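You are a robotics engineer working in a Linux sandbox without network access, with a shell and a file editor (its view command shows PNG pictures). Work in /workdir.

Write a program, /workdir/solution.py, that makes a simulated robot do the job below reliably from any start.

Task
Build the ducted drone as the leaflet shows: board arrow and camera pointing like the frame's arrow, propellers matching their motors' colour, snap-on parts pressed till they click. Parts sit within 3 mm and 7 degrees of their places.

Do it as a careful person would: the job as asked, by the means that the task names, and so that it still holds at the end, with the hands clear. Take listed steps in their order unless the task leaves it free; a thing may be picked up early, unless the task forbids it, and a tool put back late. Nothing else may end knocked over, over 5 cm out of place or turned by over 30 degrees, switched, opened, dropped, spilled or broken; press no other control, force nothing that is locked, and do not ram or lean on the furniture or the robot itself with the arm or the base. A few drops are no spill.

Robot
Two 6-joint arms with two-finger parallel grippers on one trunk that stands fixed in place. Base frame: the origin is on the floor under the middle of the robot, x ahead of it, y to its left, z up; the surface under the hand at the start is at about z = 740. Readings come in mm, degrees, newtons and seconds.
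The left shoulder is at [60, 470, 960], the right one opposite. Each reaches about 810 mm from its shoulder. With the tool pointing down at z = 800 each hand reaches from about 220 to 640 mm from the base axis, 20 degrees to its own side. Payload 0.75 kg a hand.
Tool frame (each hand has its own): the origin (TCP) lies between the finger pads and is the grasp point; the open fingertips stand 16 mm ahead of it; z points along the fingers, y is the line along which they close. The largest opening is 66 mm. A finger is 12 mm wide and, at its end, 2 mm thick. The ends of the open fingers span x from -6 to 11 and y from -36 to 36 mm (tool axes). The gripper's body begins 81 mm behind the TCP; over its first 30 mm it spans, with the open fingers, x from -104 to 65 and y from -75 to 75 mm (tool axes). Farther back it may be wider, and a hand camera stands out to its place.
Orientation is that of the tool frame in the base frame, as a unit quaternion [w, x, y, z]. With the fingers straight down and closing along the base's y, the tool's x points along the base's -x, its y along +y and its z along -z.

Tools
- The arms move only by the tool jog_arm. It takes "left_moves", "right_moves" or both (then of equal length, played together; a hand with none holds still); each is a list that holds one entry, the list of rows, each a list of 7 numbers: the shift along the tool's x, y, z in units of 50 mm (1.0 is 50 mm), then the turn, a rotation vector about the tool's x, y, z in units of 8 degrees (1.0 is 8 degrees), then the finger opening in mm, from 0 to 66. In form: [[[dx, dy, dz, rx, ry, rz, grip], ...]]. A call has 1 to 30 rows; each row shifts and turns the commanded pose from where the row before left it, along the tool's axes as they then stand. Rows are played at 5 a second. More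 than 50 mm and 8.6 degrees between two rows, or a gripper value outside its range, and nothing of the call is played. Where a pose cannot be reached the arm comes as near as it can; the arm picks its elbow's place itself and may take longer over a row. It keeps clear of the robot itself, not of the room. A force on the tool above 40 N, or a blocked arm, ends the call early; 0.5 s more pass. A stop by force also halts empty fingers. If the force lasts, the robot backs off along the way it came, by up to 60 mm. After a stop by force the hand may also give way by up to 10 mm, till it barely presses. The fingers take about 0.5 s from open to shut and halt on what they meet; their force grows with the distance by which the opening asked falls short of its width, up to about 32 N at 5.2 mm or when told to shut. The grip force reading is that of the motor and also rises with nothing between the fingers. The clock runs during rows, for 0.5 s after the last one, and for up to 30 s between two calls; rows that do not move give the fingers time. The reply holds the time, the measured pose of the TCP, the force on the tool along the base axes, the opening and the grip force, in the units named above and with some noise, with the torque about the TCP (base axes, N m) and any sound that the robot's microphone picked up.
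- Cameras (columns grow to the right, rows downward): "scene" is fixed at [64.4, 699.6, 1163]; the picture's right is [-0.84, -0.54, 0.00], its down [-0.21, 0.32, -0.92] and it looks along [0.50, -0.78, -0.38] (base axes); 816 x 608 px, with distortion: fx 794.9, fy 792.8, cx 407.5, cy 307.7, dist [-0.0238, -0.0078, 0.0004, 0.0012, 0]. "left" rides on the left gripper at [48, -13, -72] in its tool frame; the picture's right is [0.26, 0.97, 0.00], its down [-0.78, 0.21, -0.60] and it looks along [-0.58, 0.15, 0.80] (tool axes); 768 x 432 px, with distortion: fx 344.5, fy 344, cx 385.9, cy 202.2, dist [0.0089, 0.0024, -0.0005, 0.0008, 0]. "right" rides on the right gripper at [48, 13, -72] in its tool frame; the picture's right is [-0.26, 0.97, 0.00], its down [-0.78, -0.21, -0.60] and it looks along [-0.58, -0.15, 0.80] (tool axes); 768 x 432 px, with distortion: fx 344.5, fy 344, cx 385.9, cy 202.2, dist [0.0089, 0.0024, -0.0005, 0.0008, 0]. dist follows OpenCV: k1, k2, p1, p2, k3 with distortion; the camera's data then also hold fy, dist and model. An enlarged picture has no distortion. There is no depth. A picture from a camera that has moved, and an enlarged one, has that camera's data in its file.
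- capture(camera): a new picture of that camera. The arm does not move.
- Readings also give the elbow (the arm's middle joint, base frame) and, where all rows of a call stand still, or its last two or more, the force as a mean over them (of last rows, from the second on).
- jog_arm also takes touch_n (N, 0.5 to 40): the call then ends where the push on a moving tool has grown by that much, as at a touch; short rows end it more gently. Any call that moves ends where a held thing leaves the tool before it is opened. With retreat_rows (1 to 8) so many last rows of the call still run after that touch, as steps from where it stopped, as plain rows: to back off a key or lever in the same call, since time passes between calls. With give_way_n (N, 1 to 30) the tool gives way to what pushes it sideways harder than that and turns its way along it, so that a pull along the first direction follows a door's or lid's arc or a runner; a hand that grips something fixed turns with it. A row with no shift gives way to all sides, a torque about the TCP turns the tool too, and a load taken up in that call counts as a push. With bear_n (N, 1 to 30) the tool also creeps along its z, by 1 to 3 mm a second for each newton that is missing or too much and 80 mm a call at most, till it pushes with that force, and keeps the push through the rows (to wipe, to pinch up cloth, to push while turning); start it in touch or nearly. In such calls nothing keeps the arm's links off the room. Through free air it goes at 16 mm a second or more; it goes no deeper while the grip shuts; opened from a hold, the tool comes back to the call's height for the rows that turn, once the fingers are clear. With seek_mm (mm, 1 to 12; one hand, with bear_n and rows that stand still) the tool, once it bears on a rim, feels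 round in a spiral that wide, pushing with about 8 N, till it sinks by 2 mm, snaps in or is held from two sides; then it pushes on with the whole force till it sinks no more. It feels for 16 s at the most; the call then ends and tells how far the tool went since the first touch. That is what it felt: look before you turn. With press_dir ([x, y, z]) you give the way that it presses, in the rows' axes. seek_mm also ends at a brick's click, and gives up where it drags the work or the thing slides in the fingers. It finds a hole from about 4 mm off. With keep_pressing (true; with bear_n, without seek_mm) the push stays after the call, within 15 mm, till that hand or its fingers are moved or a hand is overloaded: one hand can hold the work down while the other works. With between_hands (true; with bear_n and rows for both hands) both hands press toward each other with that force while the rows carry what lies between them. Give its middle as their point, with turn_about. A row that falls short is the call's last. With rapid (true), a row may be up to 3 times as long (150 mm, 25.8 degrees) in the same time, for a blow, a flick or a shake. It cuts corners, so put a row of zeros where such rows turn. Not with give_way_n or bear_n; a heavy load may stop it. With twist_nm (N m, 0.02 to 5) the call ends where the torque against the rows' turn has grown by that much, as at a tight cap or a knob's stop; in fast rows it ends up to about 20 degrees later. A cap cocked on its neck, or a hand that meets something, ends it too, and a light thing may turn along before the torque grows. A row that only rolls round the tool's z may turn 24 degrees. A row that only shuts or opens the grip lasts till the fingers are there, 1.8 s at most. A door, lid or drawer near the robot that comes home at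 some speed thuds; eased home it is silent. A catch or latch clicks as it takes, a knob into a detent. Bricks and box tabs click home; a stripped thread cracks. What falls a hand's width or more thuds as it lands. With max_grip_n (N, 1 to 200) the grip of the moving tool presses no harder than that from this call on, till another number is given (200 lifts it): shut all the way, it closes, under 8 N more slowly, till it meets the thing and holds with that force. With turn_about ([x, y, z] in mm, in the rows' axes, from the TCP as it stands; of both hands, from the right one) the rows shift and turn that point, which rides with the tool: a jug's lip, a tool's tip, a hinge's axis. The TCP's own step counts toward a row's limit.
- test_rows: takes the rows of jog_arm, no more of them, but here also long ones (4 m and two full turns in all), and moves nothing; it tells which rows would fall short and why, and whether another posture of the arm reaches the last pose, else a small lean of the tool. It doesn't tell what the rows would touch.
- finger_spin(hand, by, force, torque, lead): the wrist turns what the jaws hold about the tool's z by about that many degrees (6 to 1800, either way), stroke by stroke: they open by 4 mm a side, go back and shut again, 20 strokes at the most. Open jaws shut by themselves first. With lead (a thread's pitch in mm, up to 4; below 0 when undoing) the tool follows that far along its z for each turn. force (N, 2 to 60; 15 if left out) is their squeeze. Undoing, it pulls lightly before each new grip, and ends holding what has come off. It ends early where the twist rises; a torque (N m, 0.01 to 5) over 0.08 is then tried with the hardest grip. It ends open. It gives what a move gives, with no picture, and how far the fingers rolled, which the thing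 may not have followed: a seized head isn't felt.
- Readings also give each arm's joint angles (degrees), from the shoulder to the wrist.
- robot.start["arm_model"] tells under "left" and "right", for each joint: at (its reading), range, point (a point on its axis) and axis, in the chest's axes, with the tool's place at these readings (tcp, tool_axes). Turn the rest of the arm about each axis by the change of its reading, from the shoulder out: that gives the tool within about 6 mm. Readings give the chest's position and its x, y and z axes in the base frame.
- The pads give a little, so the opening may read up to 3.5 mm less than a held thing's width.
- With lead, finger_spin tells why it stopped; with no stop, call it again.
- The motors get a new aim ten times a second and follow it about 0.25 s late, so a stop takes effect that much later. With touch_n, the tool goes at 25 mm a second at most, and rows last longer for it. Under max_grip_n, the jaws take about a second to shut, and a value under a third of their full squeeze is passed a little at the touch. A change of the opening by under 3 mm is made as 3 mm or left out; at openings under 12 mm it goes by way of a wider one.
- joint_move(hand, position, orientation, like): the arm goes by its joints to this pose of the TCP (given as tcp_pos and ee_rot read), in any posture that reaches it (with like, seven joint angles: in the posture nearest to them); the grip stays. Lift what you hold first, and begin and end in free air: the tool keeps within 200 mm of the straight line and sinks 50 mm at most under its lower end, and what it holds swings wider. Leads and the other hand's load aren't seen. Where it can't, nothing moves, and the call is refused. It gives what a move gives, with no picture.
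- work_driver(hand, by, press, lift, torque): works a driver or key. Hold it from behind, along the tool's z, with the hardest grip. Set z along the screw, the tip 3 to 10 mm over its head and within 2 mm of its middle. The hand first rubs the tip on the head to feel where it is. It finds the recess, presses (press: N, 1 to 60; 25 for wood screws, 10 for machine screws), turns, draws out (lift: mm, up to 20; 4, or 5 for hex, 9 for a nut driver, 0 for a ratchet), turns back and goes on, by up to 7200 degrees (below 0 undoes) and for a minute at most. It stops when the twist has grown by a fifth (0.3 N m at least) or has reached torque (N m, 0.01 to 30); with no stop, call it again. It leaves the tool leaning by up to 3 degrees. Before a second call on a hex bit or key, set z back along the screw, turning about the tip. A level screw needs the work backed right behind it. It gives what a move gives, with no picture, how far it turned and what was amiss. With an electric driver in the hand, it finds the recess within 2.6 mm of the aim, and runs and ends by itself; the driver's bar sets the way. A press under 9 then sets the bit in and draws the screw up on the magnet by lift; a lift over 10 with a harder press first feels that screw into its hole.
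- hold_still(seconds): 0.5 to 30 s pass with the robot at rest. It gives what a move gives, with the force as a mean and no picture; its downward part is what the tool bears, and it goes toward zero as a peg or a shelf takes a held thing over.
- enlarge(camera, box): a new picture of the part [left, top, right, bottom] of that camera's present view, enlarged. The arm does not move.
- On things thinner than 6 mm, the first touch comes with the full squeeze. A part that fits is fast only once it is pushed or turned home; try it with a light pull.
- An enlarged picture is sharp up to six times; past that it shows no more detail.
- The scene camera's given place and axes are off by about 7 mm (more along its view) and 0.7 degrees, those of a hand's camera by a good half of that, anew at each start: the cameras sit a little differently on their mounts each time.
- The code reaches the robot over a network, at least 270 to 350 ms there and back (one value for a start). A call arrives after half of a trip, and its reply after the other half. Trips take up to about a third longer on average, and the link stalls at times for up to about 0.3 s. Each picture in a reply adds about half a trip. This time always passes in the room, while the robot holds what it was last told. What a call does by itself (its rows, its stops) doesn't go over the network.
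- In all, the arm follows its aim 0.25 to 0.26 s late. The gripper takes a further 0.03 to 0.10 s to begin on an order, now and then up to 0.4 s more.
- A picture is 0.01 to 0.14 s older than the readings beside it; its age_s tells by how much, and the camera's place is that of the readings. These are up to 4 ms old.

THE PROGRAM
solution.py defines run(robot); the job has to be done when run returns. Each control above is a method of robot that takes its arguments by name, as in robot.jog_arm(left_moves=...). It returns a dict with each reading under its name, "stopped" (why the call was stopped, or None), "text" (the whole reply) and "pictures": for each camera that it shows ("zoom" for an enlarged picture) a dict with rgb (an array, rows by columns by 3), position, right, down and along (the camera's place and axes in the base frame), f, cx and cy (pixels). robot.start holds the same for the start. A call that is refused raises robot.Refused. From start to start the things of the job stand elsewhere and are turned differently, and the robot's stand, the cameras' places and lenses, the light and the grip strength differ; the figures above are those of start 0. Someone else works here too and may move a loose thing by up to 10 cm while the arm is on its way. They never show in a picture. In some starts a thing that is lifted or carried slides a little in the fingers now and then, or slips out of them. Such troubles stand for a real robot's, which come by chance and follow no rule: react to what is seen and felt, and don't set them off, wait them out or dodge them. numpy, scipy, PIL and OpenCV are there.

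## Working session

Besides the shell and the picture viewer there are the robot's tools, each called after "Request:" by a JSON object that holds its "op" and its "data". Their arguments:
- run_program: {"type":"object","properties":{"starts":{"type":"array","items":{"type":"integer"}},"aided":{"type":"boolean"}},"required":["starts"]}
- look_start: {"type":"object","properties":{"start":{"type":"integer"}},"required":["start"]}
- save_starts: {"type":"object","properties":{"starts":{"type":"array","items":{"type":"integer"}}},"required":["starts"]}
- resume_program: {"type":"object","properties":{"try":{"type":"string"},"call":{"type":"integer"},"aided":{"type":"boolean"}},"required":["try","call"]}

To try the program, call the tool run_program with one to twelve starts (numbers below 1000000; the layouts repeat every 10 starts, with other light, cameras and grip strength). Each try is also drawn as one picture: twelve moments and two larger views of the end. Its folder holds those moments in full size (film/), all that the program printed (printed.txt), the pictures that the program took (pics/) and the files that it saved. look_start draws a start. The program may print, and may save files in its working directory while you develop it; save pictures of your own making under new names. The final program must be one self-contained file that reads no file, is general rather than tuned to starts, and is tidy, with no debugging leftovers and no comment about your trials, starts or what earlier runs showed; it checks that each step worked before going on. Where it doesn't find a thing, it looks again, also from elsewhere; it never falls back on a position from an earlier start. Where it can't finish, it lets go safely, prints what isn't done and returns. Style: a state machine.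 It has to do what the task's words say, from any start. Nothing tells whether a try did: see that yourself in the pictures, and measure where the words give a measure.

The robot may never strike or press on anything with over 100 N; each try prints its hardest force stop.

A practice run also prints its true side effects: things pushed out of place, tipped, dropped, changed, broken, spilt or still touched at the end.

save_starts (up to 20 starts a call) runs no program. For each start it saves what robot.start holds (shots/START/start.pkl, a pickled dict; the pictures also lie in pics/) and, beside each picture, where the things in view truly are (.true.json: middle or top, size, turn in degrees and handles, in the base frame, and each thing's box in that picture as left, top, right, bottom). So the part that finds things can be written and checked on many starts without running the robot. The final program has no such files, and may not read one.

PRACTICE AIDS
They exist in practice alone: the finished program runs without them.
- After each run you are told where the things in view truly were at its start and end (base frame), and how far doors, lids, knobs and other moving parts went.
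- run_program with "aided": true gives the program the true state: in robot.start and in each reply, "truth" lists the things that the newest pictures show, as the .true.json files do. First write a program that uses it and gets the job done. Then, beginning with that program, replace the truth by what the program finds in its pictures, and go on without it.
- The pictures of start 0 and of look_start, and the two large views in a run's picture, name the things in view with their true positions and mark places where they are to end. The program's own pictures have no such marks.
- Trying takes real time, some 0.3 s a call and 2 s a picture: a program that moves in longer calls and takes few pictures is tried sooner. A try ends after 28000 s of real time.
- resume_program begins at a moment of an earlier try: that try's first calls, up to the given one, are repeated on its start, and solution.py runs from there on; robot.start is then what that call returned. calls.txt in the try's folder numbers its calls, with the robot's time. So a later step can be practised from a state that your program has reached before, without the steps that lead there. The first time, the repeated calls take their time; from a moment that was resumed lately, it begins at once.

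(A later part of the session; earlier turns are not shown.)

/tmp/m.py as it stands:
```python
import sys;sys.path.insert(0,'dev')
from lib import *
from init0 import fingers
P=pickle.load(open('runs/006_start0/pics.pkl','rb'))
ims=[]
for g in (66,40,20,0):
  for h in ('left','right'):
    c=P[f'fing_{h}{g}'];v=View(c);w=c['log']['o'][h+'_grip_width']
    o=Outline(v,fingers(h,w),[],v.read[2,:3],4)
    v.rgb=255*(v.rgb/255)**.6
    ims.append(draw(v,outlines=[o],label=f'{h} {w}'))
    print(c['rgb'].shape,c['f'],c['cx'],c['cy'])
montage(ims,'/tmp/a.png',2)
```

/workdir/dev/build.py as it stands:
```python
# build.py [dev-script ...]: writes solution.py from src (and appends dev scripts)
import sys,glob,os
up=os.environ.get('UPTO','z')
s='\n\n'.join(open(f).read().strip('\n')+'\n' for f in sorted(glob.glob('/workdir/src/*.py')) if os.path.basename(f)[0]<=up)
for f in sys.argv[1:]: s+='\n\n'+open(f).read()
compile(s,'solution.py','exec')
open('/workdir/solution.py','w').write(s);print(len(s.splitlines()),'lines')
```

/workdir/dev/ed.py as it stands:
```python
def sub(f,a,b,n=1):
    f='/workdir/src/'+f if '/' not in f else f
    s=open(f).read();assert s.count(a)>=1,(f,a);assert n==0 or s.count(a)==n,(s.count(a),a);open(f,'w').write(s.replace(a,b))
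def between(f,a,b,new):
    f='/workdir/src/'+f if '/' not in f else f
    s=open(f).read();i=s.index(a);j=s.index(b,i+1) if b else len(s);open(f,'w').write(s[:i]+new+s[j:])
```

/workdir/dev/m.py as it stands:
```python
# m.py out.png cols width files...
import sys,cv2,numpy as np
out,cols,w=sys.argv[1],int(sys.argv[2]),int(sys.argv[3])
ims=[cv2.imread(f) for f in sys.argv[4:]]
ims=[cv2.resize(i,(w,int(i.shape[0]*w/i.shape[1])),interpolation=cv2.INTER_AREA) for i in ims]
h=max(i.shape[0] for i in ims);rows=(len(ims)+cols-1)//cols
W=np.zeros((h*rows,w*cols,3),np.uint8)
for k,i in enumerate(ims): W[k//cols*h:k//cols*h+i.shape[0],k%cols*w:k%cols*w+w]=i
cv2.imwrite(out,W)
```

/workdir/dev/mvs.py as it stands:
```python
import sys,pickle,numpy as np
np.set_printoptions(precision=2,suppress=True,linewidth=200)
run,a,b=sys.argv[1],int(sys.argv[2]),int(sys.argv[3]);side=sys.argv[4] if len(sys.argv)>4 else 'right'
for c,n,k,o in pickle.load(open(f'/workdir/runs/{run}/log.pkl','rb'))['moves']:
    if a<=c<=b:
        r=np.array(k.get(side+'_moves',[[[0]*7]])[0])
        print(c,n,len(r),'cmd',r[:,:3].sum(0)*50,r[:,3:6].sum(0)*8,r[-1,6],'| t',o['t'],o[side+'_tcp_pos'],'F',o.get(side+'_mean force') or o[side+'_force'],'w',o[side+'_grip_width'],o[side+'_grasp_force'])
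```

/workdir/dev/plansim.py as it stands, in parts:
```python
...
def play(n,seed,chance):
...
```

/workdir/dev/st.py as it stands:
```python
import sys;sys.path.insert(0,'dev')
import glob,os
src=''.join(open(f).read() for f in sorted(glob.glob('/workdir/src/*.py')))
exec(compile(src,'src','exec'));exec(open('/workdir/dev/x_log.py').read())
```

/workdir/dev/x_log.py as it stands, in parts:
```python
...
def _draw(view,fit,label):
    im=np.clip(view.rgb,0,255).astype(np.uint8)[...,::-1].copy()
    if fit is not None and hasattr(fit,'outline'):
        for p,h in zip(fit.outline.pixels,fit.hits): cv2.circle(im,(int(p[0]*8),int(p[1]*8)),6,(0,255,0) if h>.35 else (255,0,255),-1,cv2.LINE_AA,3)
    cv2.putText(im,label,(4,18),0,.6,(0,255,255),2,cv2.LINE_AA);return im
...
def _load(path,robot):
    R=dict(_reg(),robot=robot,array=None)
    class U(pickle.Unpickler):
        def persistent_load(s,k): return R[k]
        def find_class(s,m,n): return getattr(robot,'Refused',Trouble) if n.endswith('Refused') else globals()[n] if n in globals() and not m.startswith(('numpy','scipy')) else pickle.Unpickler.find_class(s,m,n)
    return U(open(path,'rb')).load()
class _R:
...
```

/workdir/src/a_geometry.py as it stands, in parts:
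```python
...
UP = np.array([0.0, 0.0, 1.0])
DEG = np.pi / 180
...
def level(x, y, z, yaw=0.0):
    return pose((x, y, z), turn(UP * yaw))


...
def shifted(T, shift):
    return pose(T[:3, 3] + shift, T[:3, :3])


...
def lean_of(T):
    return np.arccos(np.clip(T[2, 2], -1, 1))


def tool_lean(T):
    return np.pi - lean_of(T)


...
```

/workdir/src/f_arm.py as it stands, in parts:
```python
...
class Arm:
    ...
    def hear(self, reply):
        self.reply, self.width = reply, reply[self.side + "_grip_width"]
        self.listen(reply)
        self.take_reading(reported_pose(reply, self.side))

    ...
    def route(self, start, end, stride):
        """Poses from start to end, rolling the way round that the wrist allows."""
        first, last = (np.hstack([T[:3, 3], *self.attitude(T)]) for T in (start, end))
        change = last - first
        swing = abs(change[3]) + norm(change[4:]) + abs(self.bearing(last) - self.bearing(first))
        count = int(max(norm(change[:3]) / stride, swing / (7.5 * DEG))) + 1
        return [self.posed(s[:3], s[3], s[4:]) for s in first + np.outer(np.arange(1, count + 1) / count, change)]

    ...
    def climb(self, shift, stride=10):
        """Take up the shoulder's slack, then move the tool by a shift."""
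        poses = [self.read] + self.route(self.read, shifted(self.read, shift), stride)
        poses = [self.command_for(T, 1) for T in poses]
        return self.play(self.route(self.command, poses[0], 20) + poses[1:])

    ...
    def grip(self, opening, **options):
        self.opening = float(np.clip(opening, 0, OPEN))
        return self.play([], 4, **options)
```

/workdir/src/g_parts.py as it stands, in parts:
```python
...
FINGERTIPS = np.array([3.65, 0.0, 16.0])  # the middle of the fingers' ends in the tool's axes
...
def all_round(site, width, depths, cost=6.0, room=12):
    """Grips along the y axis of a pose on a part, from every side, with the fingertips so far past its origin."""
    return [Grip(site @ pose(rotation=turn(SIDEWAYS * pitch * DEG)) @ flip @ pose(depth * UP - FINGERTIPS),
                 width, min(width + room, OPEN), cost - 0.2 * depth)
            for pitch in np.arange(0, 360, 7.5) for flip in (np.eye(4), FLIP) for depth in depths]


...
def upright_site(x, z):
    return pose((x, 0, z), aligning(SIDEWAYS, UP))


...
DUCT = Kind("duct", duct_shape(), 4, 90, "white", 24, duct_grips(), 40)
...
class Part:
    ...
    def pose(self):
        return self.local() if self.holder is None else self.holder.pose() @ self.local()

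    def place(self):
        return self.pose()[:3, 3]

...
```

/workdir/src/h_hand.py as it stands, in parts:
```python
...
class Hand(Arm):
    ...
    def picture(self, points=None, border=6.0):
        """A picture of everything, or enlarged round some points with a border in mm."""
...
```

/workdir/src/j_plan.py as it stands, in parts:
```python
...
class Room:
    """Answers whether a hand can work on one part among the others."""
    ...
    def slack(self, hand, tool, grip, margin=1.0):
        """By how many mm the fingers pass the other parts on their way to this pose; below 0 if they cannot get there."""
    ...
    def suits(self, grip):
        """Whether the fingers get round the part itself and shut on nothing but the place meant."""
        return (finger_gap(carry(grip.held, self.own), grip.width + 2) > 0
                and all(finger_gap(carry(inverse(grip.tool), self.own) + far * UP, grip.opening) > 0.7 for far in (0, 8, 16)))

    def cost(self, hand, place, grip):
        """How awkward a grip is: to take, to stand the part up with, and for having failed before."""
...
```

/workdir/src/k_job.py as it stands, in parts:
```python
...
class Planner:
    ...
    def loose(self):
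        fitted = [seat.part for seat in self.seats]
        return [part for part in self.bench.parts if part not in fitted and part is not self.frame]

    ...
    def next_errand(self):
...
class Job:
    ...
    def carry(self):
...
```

```bash
cd /workdir; cat > /tmp/t5.py <<'E'
exec(open('dev/st.py').read())
J=_load('runs/019_start3/state_1162.pkl',None);J.bench.squeeze=0
p=next(p for p in J.plan.loose() if not p.standing);room=Room(J.bench,p);T=p.pose();h=J.right;best={}
for g in p.kind.grips:
    if g.width>12 or room.cost(h,T,g)==np.inf: continue
    s=room.slack(h,T@g.tool,g);k=(g.width,np.sign(carry(g.tool,FINGERTIPS)[1]));best.setdefault(k,[]).append((round(float(s),1),round(tool_lean(T@g.tool)/DEG),room.suits(g)))
for k in best: print(k,sorted(best[k])[::-1][:4])
for s in (1,2):
    J.bench.squeeze=s;e=J.plan.next_errand();print(s,e and (e.grip.width,tool_lean(T@e.grip.tool)/DEG,lean_of(e.spot)/DEG))
print(carry(T,[(0,-38,4),(0,38,4)]),[q.place() for q in J.bench.parts if q.kind is DUCT])
E
python3 /tmp/t5.py
```

```text
(10.8, np.float64(1.0)) [(-3.3, 22, True), (-3.3, 15, True), (-3.3, 15, True), (-3.5, 23, True)]
(10.8, np.float64(-1.0)) [(-0.9, 37, True), (-0.9, 37, True), (-0.9, 30, True), (-0.9, 30, True)]
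(11.8, np.float64(1.0)) [(-4.0, 1, True), (-4.6, 7, True), (-4.9, 7, True), (-5.0, 15, True)]
(11.8, np.float64(-1.0)) [(-1.5, 37, True), (-1.5, 37, True), (-1.5, 30, True), (-1.5, 30, True)]
(11.4, np.float64(1.0)) [(-4.9, 1, True), (-5.7, 1, True), (-inf, 37, True), (-inf, 37, True)]
(11.4, np.float64(-1.0)) [(-0.9, 7, True), (-1.0, 15, True), (-1.0, 15, True), (-1.0, 8, True)]
(9.4, np.float64(1.0)) [(-inf, 37, np.False_), (-inf, 37, np.False_), (-inf, 30, np.False_), (-inf, 30, np.False_)]
(9.4, np.float64(-1.0)) [(-0.3, 15, np.False_), (-0.3, 15, np.False_), (-0.3, 7, np.False_), (-0.3, 7, np.False_)]
1 None
2 (9.4, np.float64(7.9282204779993295), np.float64(90.49999999999999))
[[455.47 -74.32 778.3 ]
 [389.86 -81.81 740.68]] [array([ 331.42, -168.3 ,  747.21]), array([413.56, -98.18, 747.05]), array([ 406.74, -256.52,  747.12]), array([ 488.88, -186.4 ,  746.96])]
```

```bash
cd /workdir; cat > /tmp/e7.py <<'E'
import sys;sys.path.insert(0,'dev')
from ed import *
between('g_parts.py','    for y, width in ((15','    return grips + all_round(upright_site(0, 8)','''    blades = [level(0, side * y, 4.2, np.pi / 2) for y in (15, 22, 28, 34) for side in (-1, 1)]
    grips += [grip for site in blades for grip in all_round(site, 11.3, (2, 3.5), cost=11, room=8)]
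''')
E
python3 /tmp/e7.py; python3 dev/build.py dev/x_log.py; python3 dev/plansim.py 0 0 3 2>&1 | tail -5 | cut -c1-200
```

```text
2328 lines
0 ok 22 slow 0.3 rdu0 rfr8 rfl! rca15 rca! rdu! rdu! ldu0 rdu! ldu0 rdu! lgr0 rgr! lor0 ror! lor0 ror! lgr15 rgr! rba! lan33 ran!
1 ok 21 slow 0.3 rdu0 rfr0 rfl! rca! rdu! rdu! ldu0 rdu! ldu0 rdu! lgr0 rgr! lor0 ror! lor0 ror! lgr28 rgr! rba! lan33 ran!
2 ok 20 slow 0.3 rdu0 rfr8 rfl! rca! rdu! rdu! rdu! ldu22 rdu! lgr0 rgr! lor0 ror! lor8 ror! lgr38 rgr! rba! lan8 ran!
```

Request:
{"op": "run_program", "data": {"starts": [20,21,26,29,10,11]}}

```text
start 20: the program ran to its end; ended at 2063 s after 1404 calls; force stops 0; side effects: none; picture: runs/020_start20/film.png
truly, at the start (base frame, mm): ducted drone frame middle [528.0, -92.0, 756.0], turned -90.0 degrees; flight board middle [426.0, -342.0, 746.0], turned -57.0 degrees; propeller duct middle [377.0, 72.0, 753.0], turned -97.0 degrees; propeller duct middle [385.0, -189.0, 753.0], turned -73.0 degrees; propeller duct middle [618.0, -285.0, 753.0], turned -90.0 degrees; propeller duct middle [545.0, 60.0, 753.0], turned -61.0 degrees; push-on propeller middle [428.0, 254.0, 748.0], turned -90.0 degrees; push-on propeller middle [579.0, 239.0, 748.0], turned -93.0 degrees; push-on propeller middle [636.0, 209.0, 748.0], turned -112.0 degrees; push-on propeller middle [521.0, 200.0, 748.0], turned -127.0 degrees; camera canopy middle [683.0, -406.0, 754.0], turned -90.0 degrees; clip-in battery middle [515.0, -414.0, 749.0], turned -4.0 degrees; video antenna middle [708.0, 199.0, 762.0], turned -86.0 degrees; thumb nut middle [450.0, 337.0, 746.0], turned -90.0 degrees; thumb nut middle [508.0, 337.0, 746.0], turned -90.0 degrees; spacer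 middle [450.0, 387.0, 752.0], turned -90.0 degrees
truly, at the end (base frame, mm): ducted drone frame middle [417.0, -175.0, 756.0], turned -52.0 degrees; propeller duct middle [496.0, -187.0, 760.0], turned -142.0 degrees; propeller duct middle [411.0, -254.0, 760.0], turned -52.0 degrees; propeller duct middle [339.0, -163.0, 760.0], turned 38.0 degrees; propeller duct middle [424.0, -96.0, 760.0], turned -142.0 degrees; push-on propeller middle [339.0, -163.0, 772.0], turned 128.0 degrees; push-on propeller middle [424.0, -96.0, 772.0], turned 128.0 degrees; push-on propeller middle [496.0, -187.0, 772.0], turned 128.0 degrees; push-on propeller middle [411.0, -254.0, 772.0], turned 128.0 degrees; camera canopy middle [417.0, -175.0, 762.0], turned -52.0 degrees; clip-in battery middle [417.0, -175.0, 780.0], turned -52.0 degrees; video antenna middle [456.0, -145.0, 770.0], turned 148.0 degrees; spacer middle [450.0, 387.0, 752.0], turned -90.0 degrees; thumb nut middle [450.0, 337.0, 746.0], turned -90.0 degrees; top plate middle [480.0, 475.0, 748.0], turned -95.0 degrees; spacer middle [508.0, 387.0, 752.0], turned -90.0 degrees
Setback: the fingers did not get down round the duct
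Setback: the fingers did not get down round the green propeller
The drone is built.

start 21: the program ran to its end; ended at 2149 s after 1172 calls; force stops 0; side effects: duct prop3 is still touched; picture: runs/020_start21/film.png
truly, at the start (base frame, mm): ducted drone frame middle [569.0, -67.0, 756.0], turned -87.0 degrees; flight board middle [467.0, -438.0, 746.0], turned -65.0 degrees; propeller duct middle [441.0, 78.0, 753.0], turned -105.0 degrees; propeller duct middle [453.0, -256.0, 753.0], turned -80.0 degrees; propeller duct middle [599.0, -266.0, 753.0], turned -89.0 degrees; propeller duct middle [566.0, 97.0, 753.0], turned -68.0 degrees; push-on propeller middle [455.0, 263.0, 748.0], turned -86.0 degrees; push-on propeller middle [580.0, 255.0, 748.0], turned -115.0 degrees; push-on propeller middle [660.0, 179.0, 748.0], turned -108.0 degrees; push-on propeller middle [421.0, 207.0, 748.0], turned -87.0 degrees; camera canopy middle [583.0, -395.0, 754.0], turned -110.0 degrees; clip-in battery middle [502.0, -362.0, 749.0], turned 16.0 degrees; video antenna middle [722.0, 244.0, 762.0], turned -120.0 degrees; thumb nut middle [450.0, 337.0, 746.0], turned -90.0 degrees; spacer middle [450.0, 387.0, 752.0], turned -90.0 degrees; thumb nut middle [508.0, 337.0, 746.0], turned -90.0 degrees
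truly, at the end (base frame, mm): ducted drone frame middle [419.0, -169.0, 756.0], turned -50.0 degrees; propeller duct middle [498.0, -179.0, 760.0], turned -140.0 degrees; propeller duct middle [415.0, -249.0, 760.0], turned -50.0 degrees; propeller duct middle [340.0, -160.0, 760.0], turned -50.0 degrees; propeller duct middle [423.0, -90.0, 760.0], turned -140.0 degrees; push-on propeller middle [340.0, -160.0, 772.0], turned 129.0 degrees; push-on propeller middle [580.0, 255.0, 748.0], turned -115.0 degrees; push-on propeller middle [318.0, 371.0, 893.0], turned -96.0 degrees; push-on propeller middle [415.0, -249.0, 772.0], turned 130.0 degrees; camera canopy middle [419.0, -170.0, 762.0], turned -50.0 degrees; clip-in battery middle [502.0, -362.0, 749.0], turned 16.0 degrees; video antenna middle [722.0, 244.0, 762.0], turned -120.0 degrees; spacer middle [450.0, 387.0, 752.0], turned -90.0 degrees; thumb nut middle [450.0, 337.0, 746.0], turned -90.0 degrees; spacer middle [508.0, 387.0, 752.0], turned -90.0 degrees; top plate middle [480.0, 475.0, 748.0], turned -95.0 degrees
Setback: the flight board was lost from sight
Not found: orange propeller
Not found: orange propeller
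Not done: orange propeller, green propeller, battery, antenna

start 26: the program ran to its end; ended at 2219 s after 1440 calls; force stops 0; side effects: none; picture: runs/020_start26/film.png
truly, at the start (base frame, mm): ducted drone frame middle [524.0, -111.0, 756.0], turned -86.0 degrees; flight board middle [324.0, -291.0, 746.0], turned -79.0 degrees; propeller duct middle [439.0, 102.0, 753.0], turned -65.0 degrees; propeller duct middle [490.0, -264.0, 753.0], turned -66.0 degrees; propeller duct middle [676.0, -264.0, 753.0], turned -98.0 degrees; propeller duct middle [573.0, 108.0, 753.0], turned -103.0 degrees; push-on propeller middle [358.0, 222.0, 748.0], turned -91.0 degrees; push-on propeller middle [571.0, 213.0, 748.0], turned -90.0 degrees; push-on propeller middle [620.0, 216.0, 748.0], turned -89.0 degrees; push-on propeller middle [468.0, 240.0, 748.0], turned -101.0 degrees; camera canopy middle [607.0, -360.0, 754.0], turned -82.0 degrees; clip-in battery middle [504.0, -418.0, 749.0], turned -13.0 degrees; video antenna middle [678.0, 191.0, 762.0], turned -68.0 degrees; thumb nut middle [450.0, 337.0, 746.0], turned -90.0 degrees; thumb nut middle [508.0, 337.0, 746.0], turned -90.0 degrees; spacer middle [450.0, 387.0, 752.0], turned -90.0 degrees
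truly, at the end (base frame, mm): ducted drone frame middle [456.0, -148.0, 756.0], turned -67.0 degrees; propeller duct middle [384.0, -116.0, 760.0], turned -157.0 degrees; propeller duct middle [429.0, -223.0, 760.0], turned -67.0 degrees; propeller duct middle [483.0, -73.0, 760.0], turned -66.0 degrees; propeller duct middle [529.0, -180.0, 760.0], turned -158.0 degrees; push-on propeller middle [384.0, -116.0, 772.0], turned 113.0 degrees; push-on propeller middle [483.0, -73.0, 772.0], turned 114.0 degrees; push-on propeller middle [529.0, -180.0, 772.0], turned 112.0 degrees; push-on propeller middle [429.0, -223.0, 772.0], turned 113.0 degrees; camera canopy middle [456.0, -148.0, 762.0], turned -67.0 degrees; clip-in battery middle [456.0, -148.0, 780.0], turned -67.0 degrees; video antenna middle [501.0, -129.0, 770.0], turned -170.0 degrees; spacer middle [450.0, 387.0, 752.0], turned -90.0 degrees; thumb nut middle [450.0, 337.0, 746.0], turned -90.0 degrees; top plate middle [480.0, 475.0, 748.0], turned -95.0 degrees; spacer middle [508.0, 387.0, 752.0], turned -90.0 degrees
Setback: the arm was stopped: stopped in row 6 (right hand): the held thing left the tool; the commanded pose is now the measured one
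The drone is built.

start 29: the program ran to its end; ended at 2115 s after 1274 calls; force stops 0; side effects: duct prop4 is still touched; picture: runs/020_start29/film.png
truly, at the start (base frame, mm): ducted drone frame middle [568.0, -104.0, 756.0], turned -106.0 degrees; flight board middle [365.0, -378.0, 746.0], turned -47.0 degrees; propeller duct middle [471.0, 88.0, 753.0], turned -68.0 degrees; propeller duct middle [407.0, -259.0, 753.0], turned -86.0 degrees; propeller duct middle [528.0, -268.0, 753.0], turned -51.0 degrees; propeller duct middle [602.0, 115.0, 753.0], turned -91.0 degrees; push-on propeller middle [368.0, 140.0, 748.0], turned -123.0 degrees; push-on propeller middle [549.0, 214.0, 748.0], turned -94.0 degrees; push-on propeller middle [605.0, 228.0, 748.0], turned -94.0 degrees; push-on propeller middle [466.0, 208.0, 748.0], turned -112.0 degrees; camera canopy middle [720.0, -379.0, 754.0], turned -77.0 degrees; clip-in battery middle [543.0, -429.0, 749.0], turned 13.0 degrees; video antenna middle [663.0, 228.0, 762.0], turned -118.0 degrees; thumb nut middle [450.0, 337.0, 746.0], turned -90.0 degrees; thumb nut middle [508.0, 337.0, 746.0], turned -90.0 degrees; spacer middle [450.0, 387.0, 752.0], turned -90.0 degrees
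truly, at the end (base frame, mm): ducted drone frame middle [403.0, -169.0, 756.0], turned -48.0 degrees; propeller duct middle [482.0, -176.0, 760.0], turned -138.0 degrees; propeller duct middle [324.0, -161.0, 760.0], turned -48.0 degrees; propeller duct middle [401.0, -248.0, 760.0], turned -48.0 degrees; propeller duct middle [405.0, -90.0, 760.0], turned -138.0 degrees; push-on propeller middle [368.0, 140.0, 748.0], turned -123.0 degrees; push-on propeller middle [549.0, 214.0, 748.0], turned -94.0 degrees; push-on propeller middle [605.0, 228.0, 748.0], turned -94.0 degrees; push-on propeller middle [40.0, 647.0, 1463.0], turned -67.0 degrees; camera canopy middle [402.0, -169.0, 762.0], turned -48.0 degrees; clip-in battery middle [543.0, -429.0, 749.0], turned 13.0 degrees; video antenna middle [663.0, 228.0, 762.0], turned -118.0 degrees
ck: the arm was stopped: out of reach
Setback: the arm was stopped: out of reach
Setback: the arm was stopped: out of reach
Setback: the arm was stopped: out of reach
Setback: the arm was stopped: out of reach
Setback: the arm was stopped: out of reach
Setback: the arm was stopped: out of reach
Setback: the arm was stopped: out of reach
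Setback: the arm was stopped: out of reach
Setback: the arm was stopped: out of reach
Setback: the arm was stopped: out of reach
Setback: the arm was stopped: out of reach
Setback: the arm was stopped: out of reach
Setback: the arm was stopped: out of reach
Setback: the arm was stopped: out of reach
Setback: the arm was stopped: out of reach
Setback: the arm was stopped: out of reach
Setback: the arm was stopped: out of reach
Setback: the arm was stopped: out of reach
Setback: the arm was stopped: out of reach
Setback: the arm was stopped: out of reach
Setback: the arm was stopped: out of reach
Setback: the arm was stopped: out of reach
Setback: the arm was stopped: out of reach
Setback: the arm was stopped: out of reach
Setback: the arm was stopped: out of reach
Setback: the arm was stopped: out of reach
Setback: the arm was stopped: out of reach
Setback: the arm was stopped: out of reach
Setback: the arm was stopped: out of reach
Setback: the arm was stopped: out of reach
Setback: the arm was stopped: out of reach
Setback: the arm was stopped: out of reach
Setback: the arm was stopped: out of reach
Setback: the arm was stopped: out of reach
Setback: the arm was stopped: out of reach
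Setback: the arm was stopped: out of reach
Setback: the arm was stopped: out of reach
Setback: the arm was stopped: out of reach
Setback: the arm was stopped: out of reach
Setback: the arm was stopped: out of reach
Setback: the arm was stopped: out of reach
Setback: the arm was stopped: out of reach
Setback: the arm was stopped: out of reach
Setback: the arm was stopped: out of reach
Setback: the arm was stopped: out of reach
Setback: the arm was stopped: out of reach
Setback: the arm was stopped: out of reach
Setback: the arm was stopped: out of reach
Setback: the arm was stopped: out of reach
Setback: the arm was stopped: out of reach
Setback: the arm was stopped: out of reach
Setback: the arm was stopped: out of reach
Setback: the arm was stopped: out of reach
Setback: the arm was stopped: out of reach
Setback: the arm was stopped: out of reach
Not done: green propeller, orange propeller, orange propeller, green propeller, battery, antenna

start 10: the program ran to its end; ended at 2131 s after 1437 calls; force stops 0; side effects: none; picture: runs/020_start10/film.png
truly, at the start (base frame, mm): ducted drone frame middle [528.0, -92.0, 756.0], turned -90.0 degrees; flight board middle [426.0, -342.0, 746.0], turned -57.0 degrees; propeller duct middle [377.0, 72.0, 753.0], turned -97.0 degrees; propeller duct middle [385.0, -189.0, 753.0], turned -73.0 degrees; propeller duct middle [618.0, -285.0, 753.0], turned -90.0 degrees; propeller duct middle [545.0, 60.0, 753.0], turned -61.0 degrees; push-on propeller middle [428.0, 254.0, 748.0], turned -90.0 degrees; push-on propeller middle [579.0, 239.0, 748.0], turned -93.0 degrees; push-on propeller middle [636.0, 209.0, 748.0], turned -112.0 degrees; push-on propeller middle [521.0, 200.0, 748.0],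 turned -127.0 degrees; camera canopy middle [683.0, -406.0, 754.0], turned -90.0 degrees; clip-in battery middle [515.0, -414.0, 749.0], turned -4.0 degrees; video antenna middle [708.0, 199.0, 762.0], turned -86.0 degrees; thumb nut middle [450.0, 337.0, 746.0], turned -90.0 degrees; spacer middle [450.0, 387.0, 752.0], turned -90.0 degrees; thumb nut middle [508.0, 337.0, 746.0], turned -90.0 degrees
truly, at the end (base frame, mm): ducted drone frame middle [435.0, -160.0, 756.0], turned -52.0 degrees; propeller duct middle [357.0, -147.0, 760.0], turned -143.0 degrees; propeller duct middle [513.0, -173.0, 760.0], turned -52.0 degrees; propeller duct middle [443.0, -81.0, 760.0], turned -142.0 degrees; push-on propeller middle [357.0, -147.0, 772.0], turned 128.0 degrees; push-on propeller middle [443.0, -81.0, 772.0], turned 128.0 degrees; push-on propeller middle [513.0, -173.0, 772.0], turned 127.0 degrees; push-on propeller middle [427.0, -239.0, 772.0], turned 128.0 degrees; camera canopy middle [434.0, -160.0, 762.0], turned -52.0 degrees; clip-in battery middle [435.0, -160.0, 780.0], turned -52.0 degrees; video antenna middle [474.0, -130.0, 770.0], turned 153.0 degrees; spacer middle [450.0, 387.0, 752.0], turned -90.0 degrees; thumb nut middle [450.0, 337.0, 746.0], turned -90.0 degrees; top plate middle [480.0, 475.0, 748.0], turned -95.0 degrees; spacer middle [508.0, 387.0, 752.0], turned -90.0 degrees; thumb nut middle [508.0, 337.0, 746.0], turned -90.0 degrees
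Setback: the fingers did not get down round the antenna
The drone is built.

start 11: the program ran to its end; ended at 1924 s after 1264 calls; force stops 0; side effects: none; picture: runs/020_start11/film.png
truly, at the start (base frame, mm): ducted drone frame middle [569.0, -67.0, 756.0], turned -87.0 degrees; flight board middle [467.0, -438.0, 746.0], turned -65.0 degrees; propeller duct middle [441.0, 78.0, 753.0], turned -105.0 degrees; propeller duct middle [453.0, -256.0, 753.0], turned -80.0 degrees; propeller duct middle [599.0, -266.0, 753.0], turned -89.0 degrees; propeller duct middle [566.0, 97.0, 753.0], turned -68.0 degrees; push-on propeller middle [455.0, 263.0, 748.0], turned -86.0 degrees; push-on propeller middle [580.0, 255.0, 748.0], turned -115.0 degrees; push-on propeller middle [660.0, 179.0, 748.0], turned -108.0 degrees; push-on propeller middle [421.0, 207.0, 748.0], turned -87.0 degrees; camera canopy middle [583.0, -395.0, 754.0], turned -110.0 degrees; clip-in battery middle [502.0, -362.0, 749.0], turned 16.0 degrees; video antenna middle [722.0, 244.0, 762.0], turned -120.0 degrees; thumb nut middle [450.0, 337.0, 746.0], turned -90.0 degrees; spacer middle [450.0, 387.0, 752.0], turned -90.0 degrees; thumb nut middle [508.0, 337.0, 746.0], turned -90.0 degrees
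truly, at the end (base frame, mm): ducted drone frame middle [433.0, -167.0, 756.0], turned -50.0 degrees; propeller duct middle [512.0, -177.0, 760.0], turned -141.0 degrees; propeller duct middle [429.0, -247.0, 760.0], turned -50.0 degrees; propeller duct middle [354.0, -158.0, 760.0], turned -50.0 degrees; propeller duct middle [437.0, -88.0, 760.0], turned -140.0 degrees; push-on propeller middle [354.0, -158.0, 772.0], turned 129.0 degrees; push-on propeller middle [437.0, -88.0, 772.0], turned 130.0 degrees; push-on propeller middle [512.0, -177.0, 772.0], turned 129.0 degrees; push-on propeller middle [429.0, -247.0, 772.0], turned 130.0 degrees; camera canopy middle [433.0, -168.0, 762.0], turned -50.0 degrees; clip-in battery middle [433.0, -167.0, 780.0], turned 130.0 degrees; video antenna middle [471.0, -136.0, 770.0], turned 86.0 degrees; spacer middle [450.0, 387.0, 752.0], turned -90.0 degrees; thumb nut middle [450.0, 337.0, 746.0], turned -90.0 degrees; top plate middle [480.0, 475.0, 748.0], turned -95.0 degrees; spacer middle [508.0, 387.0, 752.0], turned -90.0 degrees
The drone is built.
```

```bash
cd /workdir; for r in 21 29; do echo == $r; n=$(grep -n "^APPROACH" runs/020_start$r/log.txt | tail -1 | cut -d: -f1); tail -n +$n runs/020_start$r/log.txt | head -26 | sed 's/ sd \[[^]]*\]//; s/ cpu=[0-9]*//' | cut -c1-210; done
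```

```text
== 21
APPROACH c884 t=1288.4 left orange propeller at [659.2  186.97] roll -9 lean 28 cost 4.0 q [-27.  61.  51.   7.  41. -15.] -> (array([320.,   0.]), 0)
  [150 c888 l orange propeller table ok 0.84/0.83/0.83] n=363 span=21.301993923987325 step [-0.54 -5.64  0.08] [-0.25  0.05  0.1 ] m=1
GRASP c888 t=1295.7 
   glide to 26.0 c889: 34.3(0.1,-1.0) 32.4(-0.3,-0.6) 28.8(1.0,-0.1) 28.6(-1.2,-0.4) 26.2(-0.1,-0.1) ang [-0.34  0.05  0.07]
  [151 c894 l orange propeller table ok 0.76] n=562 span=0.0 step [-0.11 -0.08 -0.06] [-0.17  0.13 -0.12] m=1
   glide to 12.0 c894: 26.1(-0.4,-0.1) 24.8(-0.2,0.2) 22.2(0.7,0.4) 20.4(-0.5,0.3) 18.7(-1.7,0.1) 17.6(-1.0,0.1) 13.7(1.3,-0.2) 11.1(0.2,0.2) ang [-0.31  0.34 -0.01]
   glide to 0.0 c901: 11.1(0.2,0.2) 9.7(0.9,0.2) 8.8(-1.1,0.4) 6.6(-0.8,0.3) 5.4(0.2,0.3) 1.9(1.2,0.4) 0.5(-0.0,-0.4) ang [-0.3   0.34 -0.15]
CARRY c908 t=1295.7 
  [152 c912 l orange propeller hand ok 0.62] n=461 span=0.0 step [-0.04 -0.33  0.24] [ 0.86  0.46 -0.76] m=0 held [-0.38 -0.07 -0.06  0.65  0.92  0.52]
SET_DOWN c912 t=1295.7 
   glide to -1.0 c913: 19.3(0.0,1.8) 17.9(0.2,1.9) 15.6(0.5,1.7) 13.5(0.2,1.8) 12.0(-0.2,1.8) 10.3(-0.3,1.4) 8.4(-0.5,1.5) 5.5(0.1,1.5) 4.0(0.4,1.6) 1.0(-0.0,1.3) 0.6(-0.2,1.3) -0.1(-0.0,1.3) -0.2(-0.5,1.2) -0.
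  [153 c930 l orange propeller table FAIL 0.17/0.16/0.12] n=188 span=45 step [-34.68 -28.81   0.37] [-0.11 -0.03  1.41] m=2
SURVEY c930 t=1295.7 
  [154 c933 r antenna table FAIL ]
SURVEY c934 t=1372.3 
SURVEY c934 t=1372.3 
SURVEY c936 t=1377.1 
  HUNT [155 c939 suspect orange propeller 0.26/82 0.26/83 0.26/83 0.25/82 0.25/78] at [ 712. -287.  766.] lean 82 cpu 6
SURVEY c939 t=1383.6 
  [156 c941 r antenna table FAIL ]
  HUNT [157 c943 suspect orange propeller 0.26/75 0.26/35 0.26/75 0.25/35 0.25/75] at [ 715. -289.  765.] lean 75 cpu 5
SURVEY c943 t=1393.4 
  [158 c945 r antenna table ok 0.92/0.92/0.92] n=155 span=45 step [ 5.85  3.46 -4.  ] [-0.02 -0.05 -3.01] m=2
  HUNT [159 c947 suspect orange propeller 0.31/155 0.31/154 0.30/155 0.30/155 0.30/154] at [793. -54. 743.] lean 155 cpu 5
SURVEY c947 t=1402.7 
  [160 c950 l antenna table FAIL ]
== 29
APPROACH c790 t=1477.3 left green propeller at [467.06 202.31] roll 79 lean 0 cost 0.0 q [-34.  43.  84.   0.  53.  79.] -> (array([320.,   0.]), 0)
  [162 c795 l green propeller table ok 0.78/0.78/0.78] n=184 span=18.956941311940078 step [ 0.23 -4.05 -1.77] [-0.08 -0.05  0.12] m=3
GRASP c795 t=1483.6 
   glide to 26.0 c796: 35.3(-0.1,-0.5) 33.4(-0.3,-0.3) 31.1(-0.5,-0.1) 28.8(-0.7,-0.2) 26.3(0.6,0.3) ang [-0.28 -0.05 -0.37]
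  [163 c801 l green propeller table ok 0.74] n=270 span=0.0 step [ 0.07 -0.04 -0.98] [-0.03 -0.06 -0.01] m=3
   glide to 12.0 c801: 26.4(1.0,0.6) 24.7(0.5,0.1) 22.5(-0.1,-0.4) 20.7(-0.4,-0.2) 18.7(-0.3,0.1) 17.3(-0.2,-0.1) 15.3(-0.1,0.4) 13.6(0.3,0.1) 11.0(-0.2,0.1) ang [-0.34 -0.04 -0.45]
   glide to 0.0 c809: 11.0(-0.2,0.1) 8.9(-0.1,0.1) 7.0(-0.2,0.1) 4.8(-0.4,0.4) 2.7(-0.2,-0.2) 1.4(-0.1,-0.1) 1.3(-0.4,-0.1) 1.1(-0.5,-0.2) 1.2(-1.4,-0.4) ang [-0.05  0.33 -0.51]
CARRY c818 t=1483.6 
  [164 c822 l green propeller hand FAIL 0.01] n=212 span=0.0 step [-1.04 -0.7   0.68] [-2.14  2.19 -0.72] m=2 held [0. 0. 0. 0. 0. 0.]
  [165 c823 l green propeller hand ok 0.74/0.74/0.74] n=197 span=8 step [ 2.03 -1.87  4.87] [-1.62 11.14 -0.8 ] m=25 held [ 0.44  2.43 -5.07  5.84  0.43  1.22]
PUT_AWAY c823 t=1483.6 
  !c825 None ['left hand out of reach, approached as far as the arm can: row 7 (row 7: joint 2 at its end (1 is at the shoulder); short by 8.0 mm and 1.0 degrees)']
Setback: the arm was stopped: out of reach
RECOVER c825 t=1483.6 
  [166 c826 l green propeller hand ok 0.75] n=215 span=0.0 step [-0.03 -0.14 -0.27] [-0.17 -0.03  0.01] m=0 held [ 0.38  2.47 -4.9   5.69  0.34  1.22]
CARRY c827 t=1483.6 
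PUT_AWAY c827 t=1483.6 
  !c829 None ['left hand out of reach, approached as far as the arm can: row 6 (row 6: joint 2 at its end (1 is at the shoulder); short by 15.0 mm and 1.0 degrees)']
Setback: the arm was stopped: out of reach
RECOVER c829 t=1483.6 
  [167 c830 l green propeller hand ok 0.74] n=219 span=0.0 step [-0.   -0.08 -0.13] [-0.14 -0.06 -0.02] m=0 held [ 0.36  2.5  -4.83  5.56  0.29  1.23]
CARRY c831 t=1483.6 
PUT_AWAY c831 t=1483.6 
  !c833 None ['left hand out of reach, approached as far as the arm can: row 5 (row 5: joint 2 at its end (1 is at the shoulder); short by 15.0 mm and 1.0 degrees)']
Setback: the arm was stopped: out of reach
RECOVER c833 t=1483.6 
```

```bash
cd /workdir; python3 dev/m.py /tmp/a.png 3 512 runs/020_start21/v151.jpg runs/020_start21/v152.jpg runs/020_start21/v153.jpg runs/020_start29/v163.jpg runs/020_start29/v165.jpg runs/020_start29/v167.jpg; grep "glide to -1.0 c913" runs/020_start21/log.txt | cut -c180-; python3 dev/mvs.py 020_start21 925 930 left | cut -c1-200;  python3 dev/mvs.py 020_start29 816 822 left | cut -c1-200
```

```text
.1(-0.0,1.3) -0.2(-0.5,1.2) -0.1(-1.1,1.4) ang [1.01 0.17 0.54]
925 jog_arm 2 cmd [0.65 0.11 0.99] [0. 0. 0.] 0.0 | t 1356.1 [326.1, 0.9, 766.8] F [-0.3, 1.6, 9.8] w 11.8 28.0
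926 jog_arm 2 cmd [0.78 0.05 0.78] [0. 0. 0.] 0.0 | t 1357.3 [326.3, 0.4, 766.9] F [-2.6, 4.5, 9.7] w 11.8 28.2
927 jog_arm 4 cmd [0. 0. 0.] [0. 0. 0.] 24.9 | t 1359.2 [329.0, 0.9, 766.7] F [-1.64, 3.7, 9.66] w 24.7 0.1
928 jog_arm 7 cmd [-16.01   3.92 -53.17] [-0.61 -1.94  0.48] 24.9 | t 1361.4 [326.6, 19.2, 801.9] F [7.0, -8.7, -9.4] w 24.7 0.1
929 jog_arm 4 cmd [0. 0. 0.] [0. 0. 0.] 66.0 | t 1363.2 [325.3, 20.7, 801.6] F [5.83, -8.29, -7.17] w 66.1 0.1
816 jog_arm 2 cmd [ 0.09 -0.45  1.55] [0. 0. 0.] 24.9 | t 1518.7 [466.6, 200.3, 754.9] F [4.5, -2.6, 11.8] w 23.6 0.0
817 jog_arm 2 cmd [ 0.05 -0.52  1.44] [0. 0. 0.] 24.9 | t 1519.9 [467.4, 200.0, 754.9] F [2.0, -2.4, 13.0] w 25.0 1.3
818 jog_arm 4 cmd [0. 0. 0.] [0. 0. 0.] 0.0 | t 1521.7 [466.5, 200.1, 755.0] F [1.07, -1.74, 13.33] w 11.6 27.2
819 jog_arm 3 cmd [ -4.31   9.5  -29.14] [-2.14 -0.41 -0.24] 0.0 | t 1523.3 [467.4, 199.5, 763.5] F [7.6, -4.4, -8.0] w 11.3 27.7
820 jog_arm 17 cmd [-247.42    1.08  -15.73] [ 0.9  -1.08 27.63] 0.0 | t 1527.5 [324.3, -3.7, 785.1] F [-7.88, 14.36, 2.18] w 11.3 27.2
821 jog_arm 9 cmd [ 1.64 -0.02  1.11] [-0.01 -0.1  -0.24] 0.0 | t 1530.2 [327.5, -3.3, 784.2] F [2.86, -4.23, 2.58] w 11.3 27.0
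```

View /tmp/a.png

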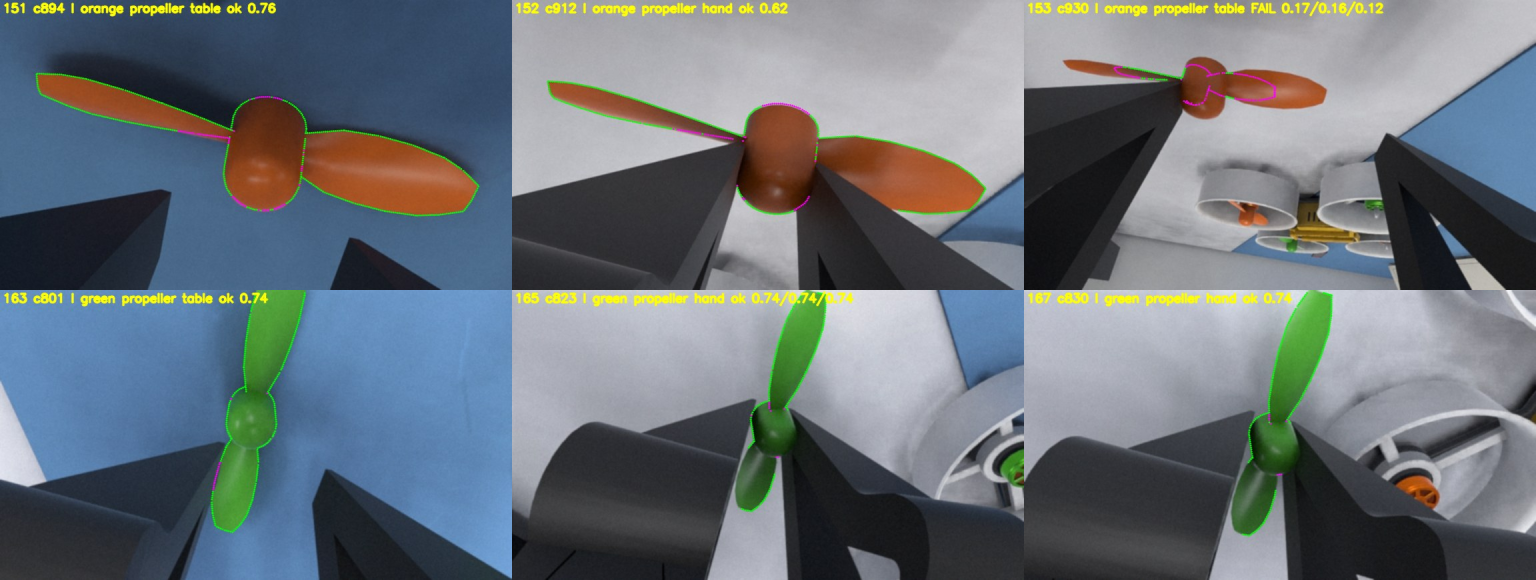

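```bash
cd /workdir; ls runs/020_start21/state_8[5-9]* runs/020_start21/state_93*; cat runs/0{17,18,19,20}*/log.txt | grep "^APPROACH.*propeller" | grep -v TUMBLED | sed 's/.* lean \([0-9]*\) cost \([0-9.]*\).*/\2 \1/' | sort | uniq -c | tr '\n' ';'; cat > dev/x_exp.py <<'E'
def run(robot):
    global _JOB
    J=_JOB=_load('/workdir/runs/020_start21/state_884.pkl',_R(robot));h=J.left;h.hear(robot.start);h.command=h.read;h.opening=66;ims=[]
    def shot(s):
        v=h.picture();ims.append(cv2.resize(_draw(v,None,s),(512,288)));print(s,h.pose()[:3,3],h.width,h.reply['left_force'])
    shot('stuck')
    for k in range(3): h.hear(robot.jog_arm(left_moves=[[[0,0,-1.2,0,0,0,66],[0,0,0,0,0,0,66],[0,0,1.2,0,0,0,66],[0,0,0,0,0,0,66]]],rapid=True))
    shot('shaken')
    h.grip(0);shot('shut');h.grip(66);shot('open')
    h.grip(0);h.grip(20);h.grip(0);h.grip(66);shot('open again')
    h.play(h.route(h.command,shifted(h.command,-38*UP),5),2);shot('down')
    h.grip(30);shot('30');h.grip(66);h.climb(40*UP);shot('up');ims.append(ims[0]*0)
    cv2.imwrite('/workdir/exp.png',np.vstack([np.hstack(ims[i:i+3]) for i in range(0,len(ims),3)])) if 0 else cv2.imwrite('exp.png',np.vstack([np.hstack(ims[i:i+3]) for i in range(0,len(ims),3)]))
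E
python3 - <<'E'
import base64,zlib
s=open('/workdir/dev/x_exp.py').read()
d=base64.b64encode(zlib.compress(open('/workdir/runs/020_start21/state_884.pkl','rb').read())).decode();print(len(d))
E
python3 dev/build.py dev/x_log.py dev/x_exp.py
```

```text
runs/020_start21/state_851.pkl
runs/020_start21/state_876.pkl
runs/020_start21/state_881.pkl
runs/020_start21/state_884.pkl
runs/020_start21/state_934_suspect.pkl
runs/020_start21/state_936_suspect.pkl
runs/020_start21/state_938_suspect.pkl
    111 0.0 0;      1 0.0 1;      1 0.0 15;      1 0.0 3;      3 0.0 8;      3 0.3 8;      1 0.7 15;      1 0.7 22;      1 0.7 38;      4 4.0 15;      2 4.0 28;      1 4.0 33;      1 4.2 28;      1 5.5 33;51628
2343 lines
```

Request:
{"op": "resume_program", "data": {"try": "020_start21", "call": 930, "aided": true}}

```text
start 21: the program ran to its end; ended at 1393 s after 21 calls; force stops 0; side effects: none; picture: runs/021_start21/film.png
truly, at the start (base frame, mm): ducted drone frame middle [569.0, -67.0, 756.0], turned -87.0 degrees; flight board middle [467.0, -438.0, 746.0], turned -65.0 degrees; propeller duct middle [441.0, 78.0, 753.0], turned -105.0 degrees; propeller duct middle [453.0, -256.0, 753.0], turned -80.0 degrees; propeller duct middle [599.0, -266.0, 753.0], turned -89.0 degrees; propeller duct middle [566.0, 97.0, 753.0], turned -68.0 degrees; push-on propeller middle [455.0, 263.0, 748.0], turned -86.0 degrees; push-on propeller middle [580.0, 255.0, 748.0], turned -115.0 degrees; push-on propeller middle [660.0, 179.0, 748.0], turned -108.0 degrees; push-on propeller middle [421.0, 207.0, 748.0], turned -87.0 degrees; camera canopy middle [583.0, -395.0, 754.0], turned -110.0 degrees; clip-in battery middle [502.0, -362.0, 749.0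], turned 16.0 degrees; video antenna middle [722.0, 244.0, 762.0], turned -120.0 degrees; thumb nut middle [450.0, 337.0, 746.0], turned -90.0 degrees; spacer middle [450.0, 387.0, 752.0], turned -90.0 degrees; thumb nut middle [508.0, 337.0, 746.0], turned -90.0 degrees
truly, at the end (base frame, mm): ducted drone frame middle [419.0, -169.0, 756.0], turned -50.0 degrees; propeller duct middle [498.0, -179.0, 760.0], turned -140.0 degrees; propeller duct middle [415.0, -249.0, 760.0], turned -50.0 degrees; propeller duct middle [340.0, -160.0, 760.0], turned -50.0 degrees; propeller duct middle [423.0, -90.0, 760.0], turned -140.0 degrees; push-on propeller middle [340.0, -160.0, 772.0], turned 129.0 degrees; push-on propeller middle [580.0, 255.0, 748.0], turned -115.0 degrees; push-on propeller middle [304.0, 37.0, 746.0], turned -160.0 degrees; push-on propeller middle [415.0, -249.0, 772.0], turned 130.0 degrees; camera canopy middle [419.0, -170.0, 762.0], turned -50.0 degrees; clip-in battery middle [502.0, -362.0, 749.0], turned 16.0 degrees; video antenna middle [722.0, 244.0, 762.0], turned -120.0 degrees; thumb nut middle [450.0, 337.0, 746.0], turned -90.0 degrees; thumb nut middle [508.0, 337.0, 746.0], turned -90.0 degrees; spacer middle [450.0, 387.0, 752.0], turned -90.0 degrees; thumb nut middle [566.0, 337.0, 746.0], turned -90.0 degrees
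stuck [317.68  19.49 798.55] 66.1 [5.9, -8.0, -6.1]
shaken [318.77  20.41 808.73] 66.1 [-5.4, 8.0, 4.2]
shut [320.77  19.05 809.24] 11.8 [-5.5, 5.1, 3.3]
open [320.72  18.7  809.31] 66.1 [-4.4, 4.0, 2.8]
open again [321.    17.85 809.51] 65.7 [-1.2, 1.2, 2.5]
down [319.38  17.45 773.46] 65.7 [-2.7, 4.6, 4.8]
30 [319.72  17.   773.43] 29.6 [-1.1, 4.0, 3.4]
up [325.18  13.21 830.35] 65.7 [4.9, -6.6, -8.4]
```

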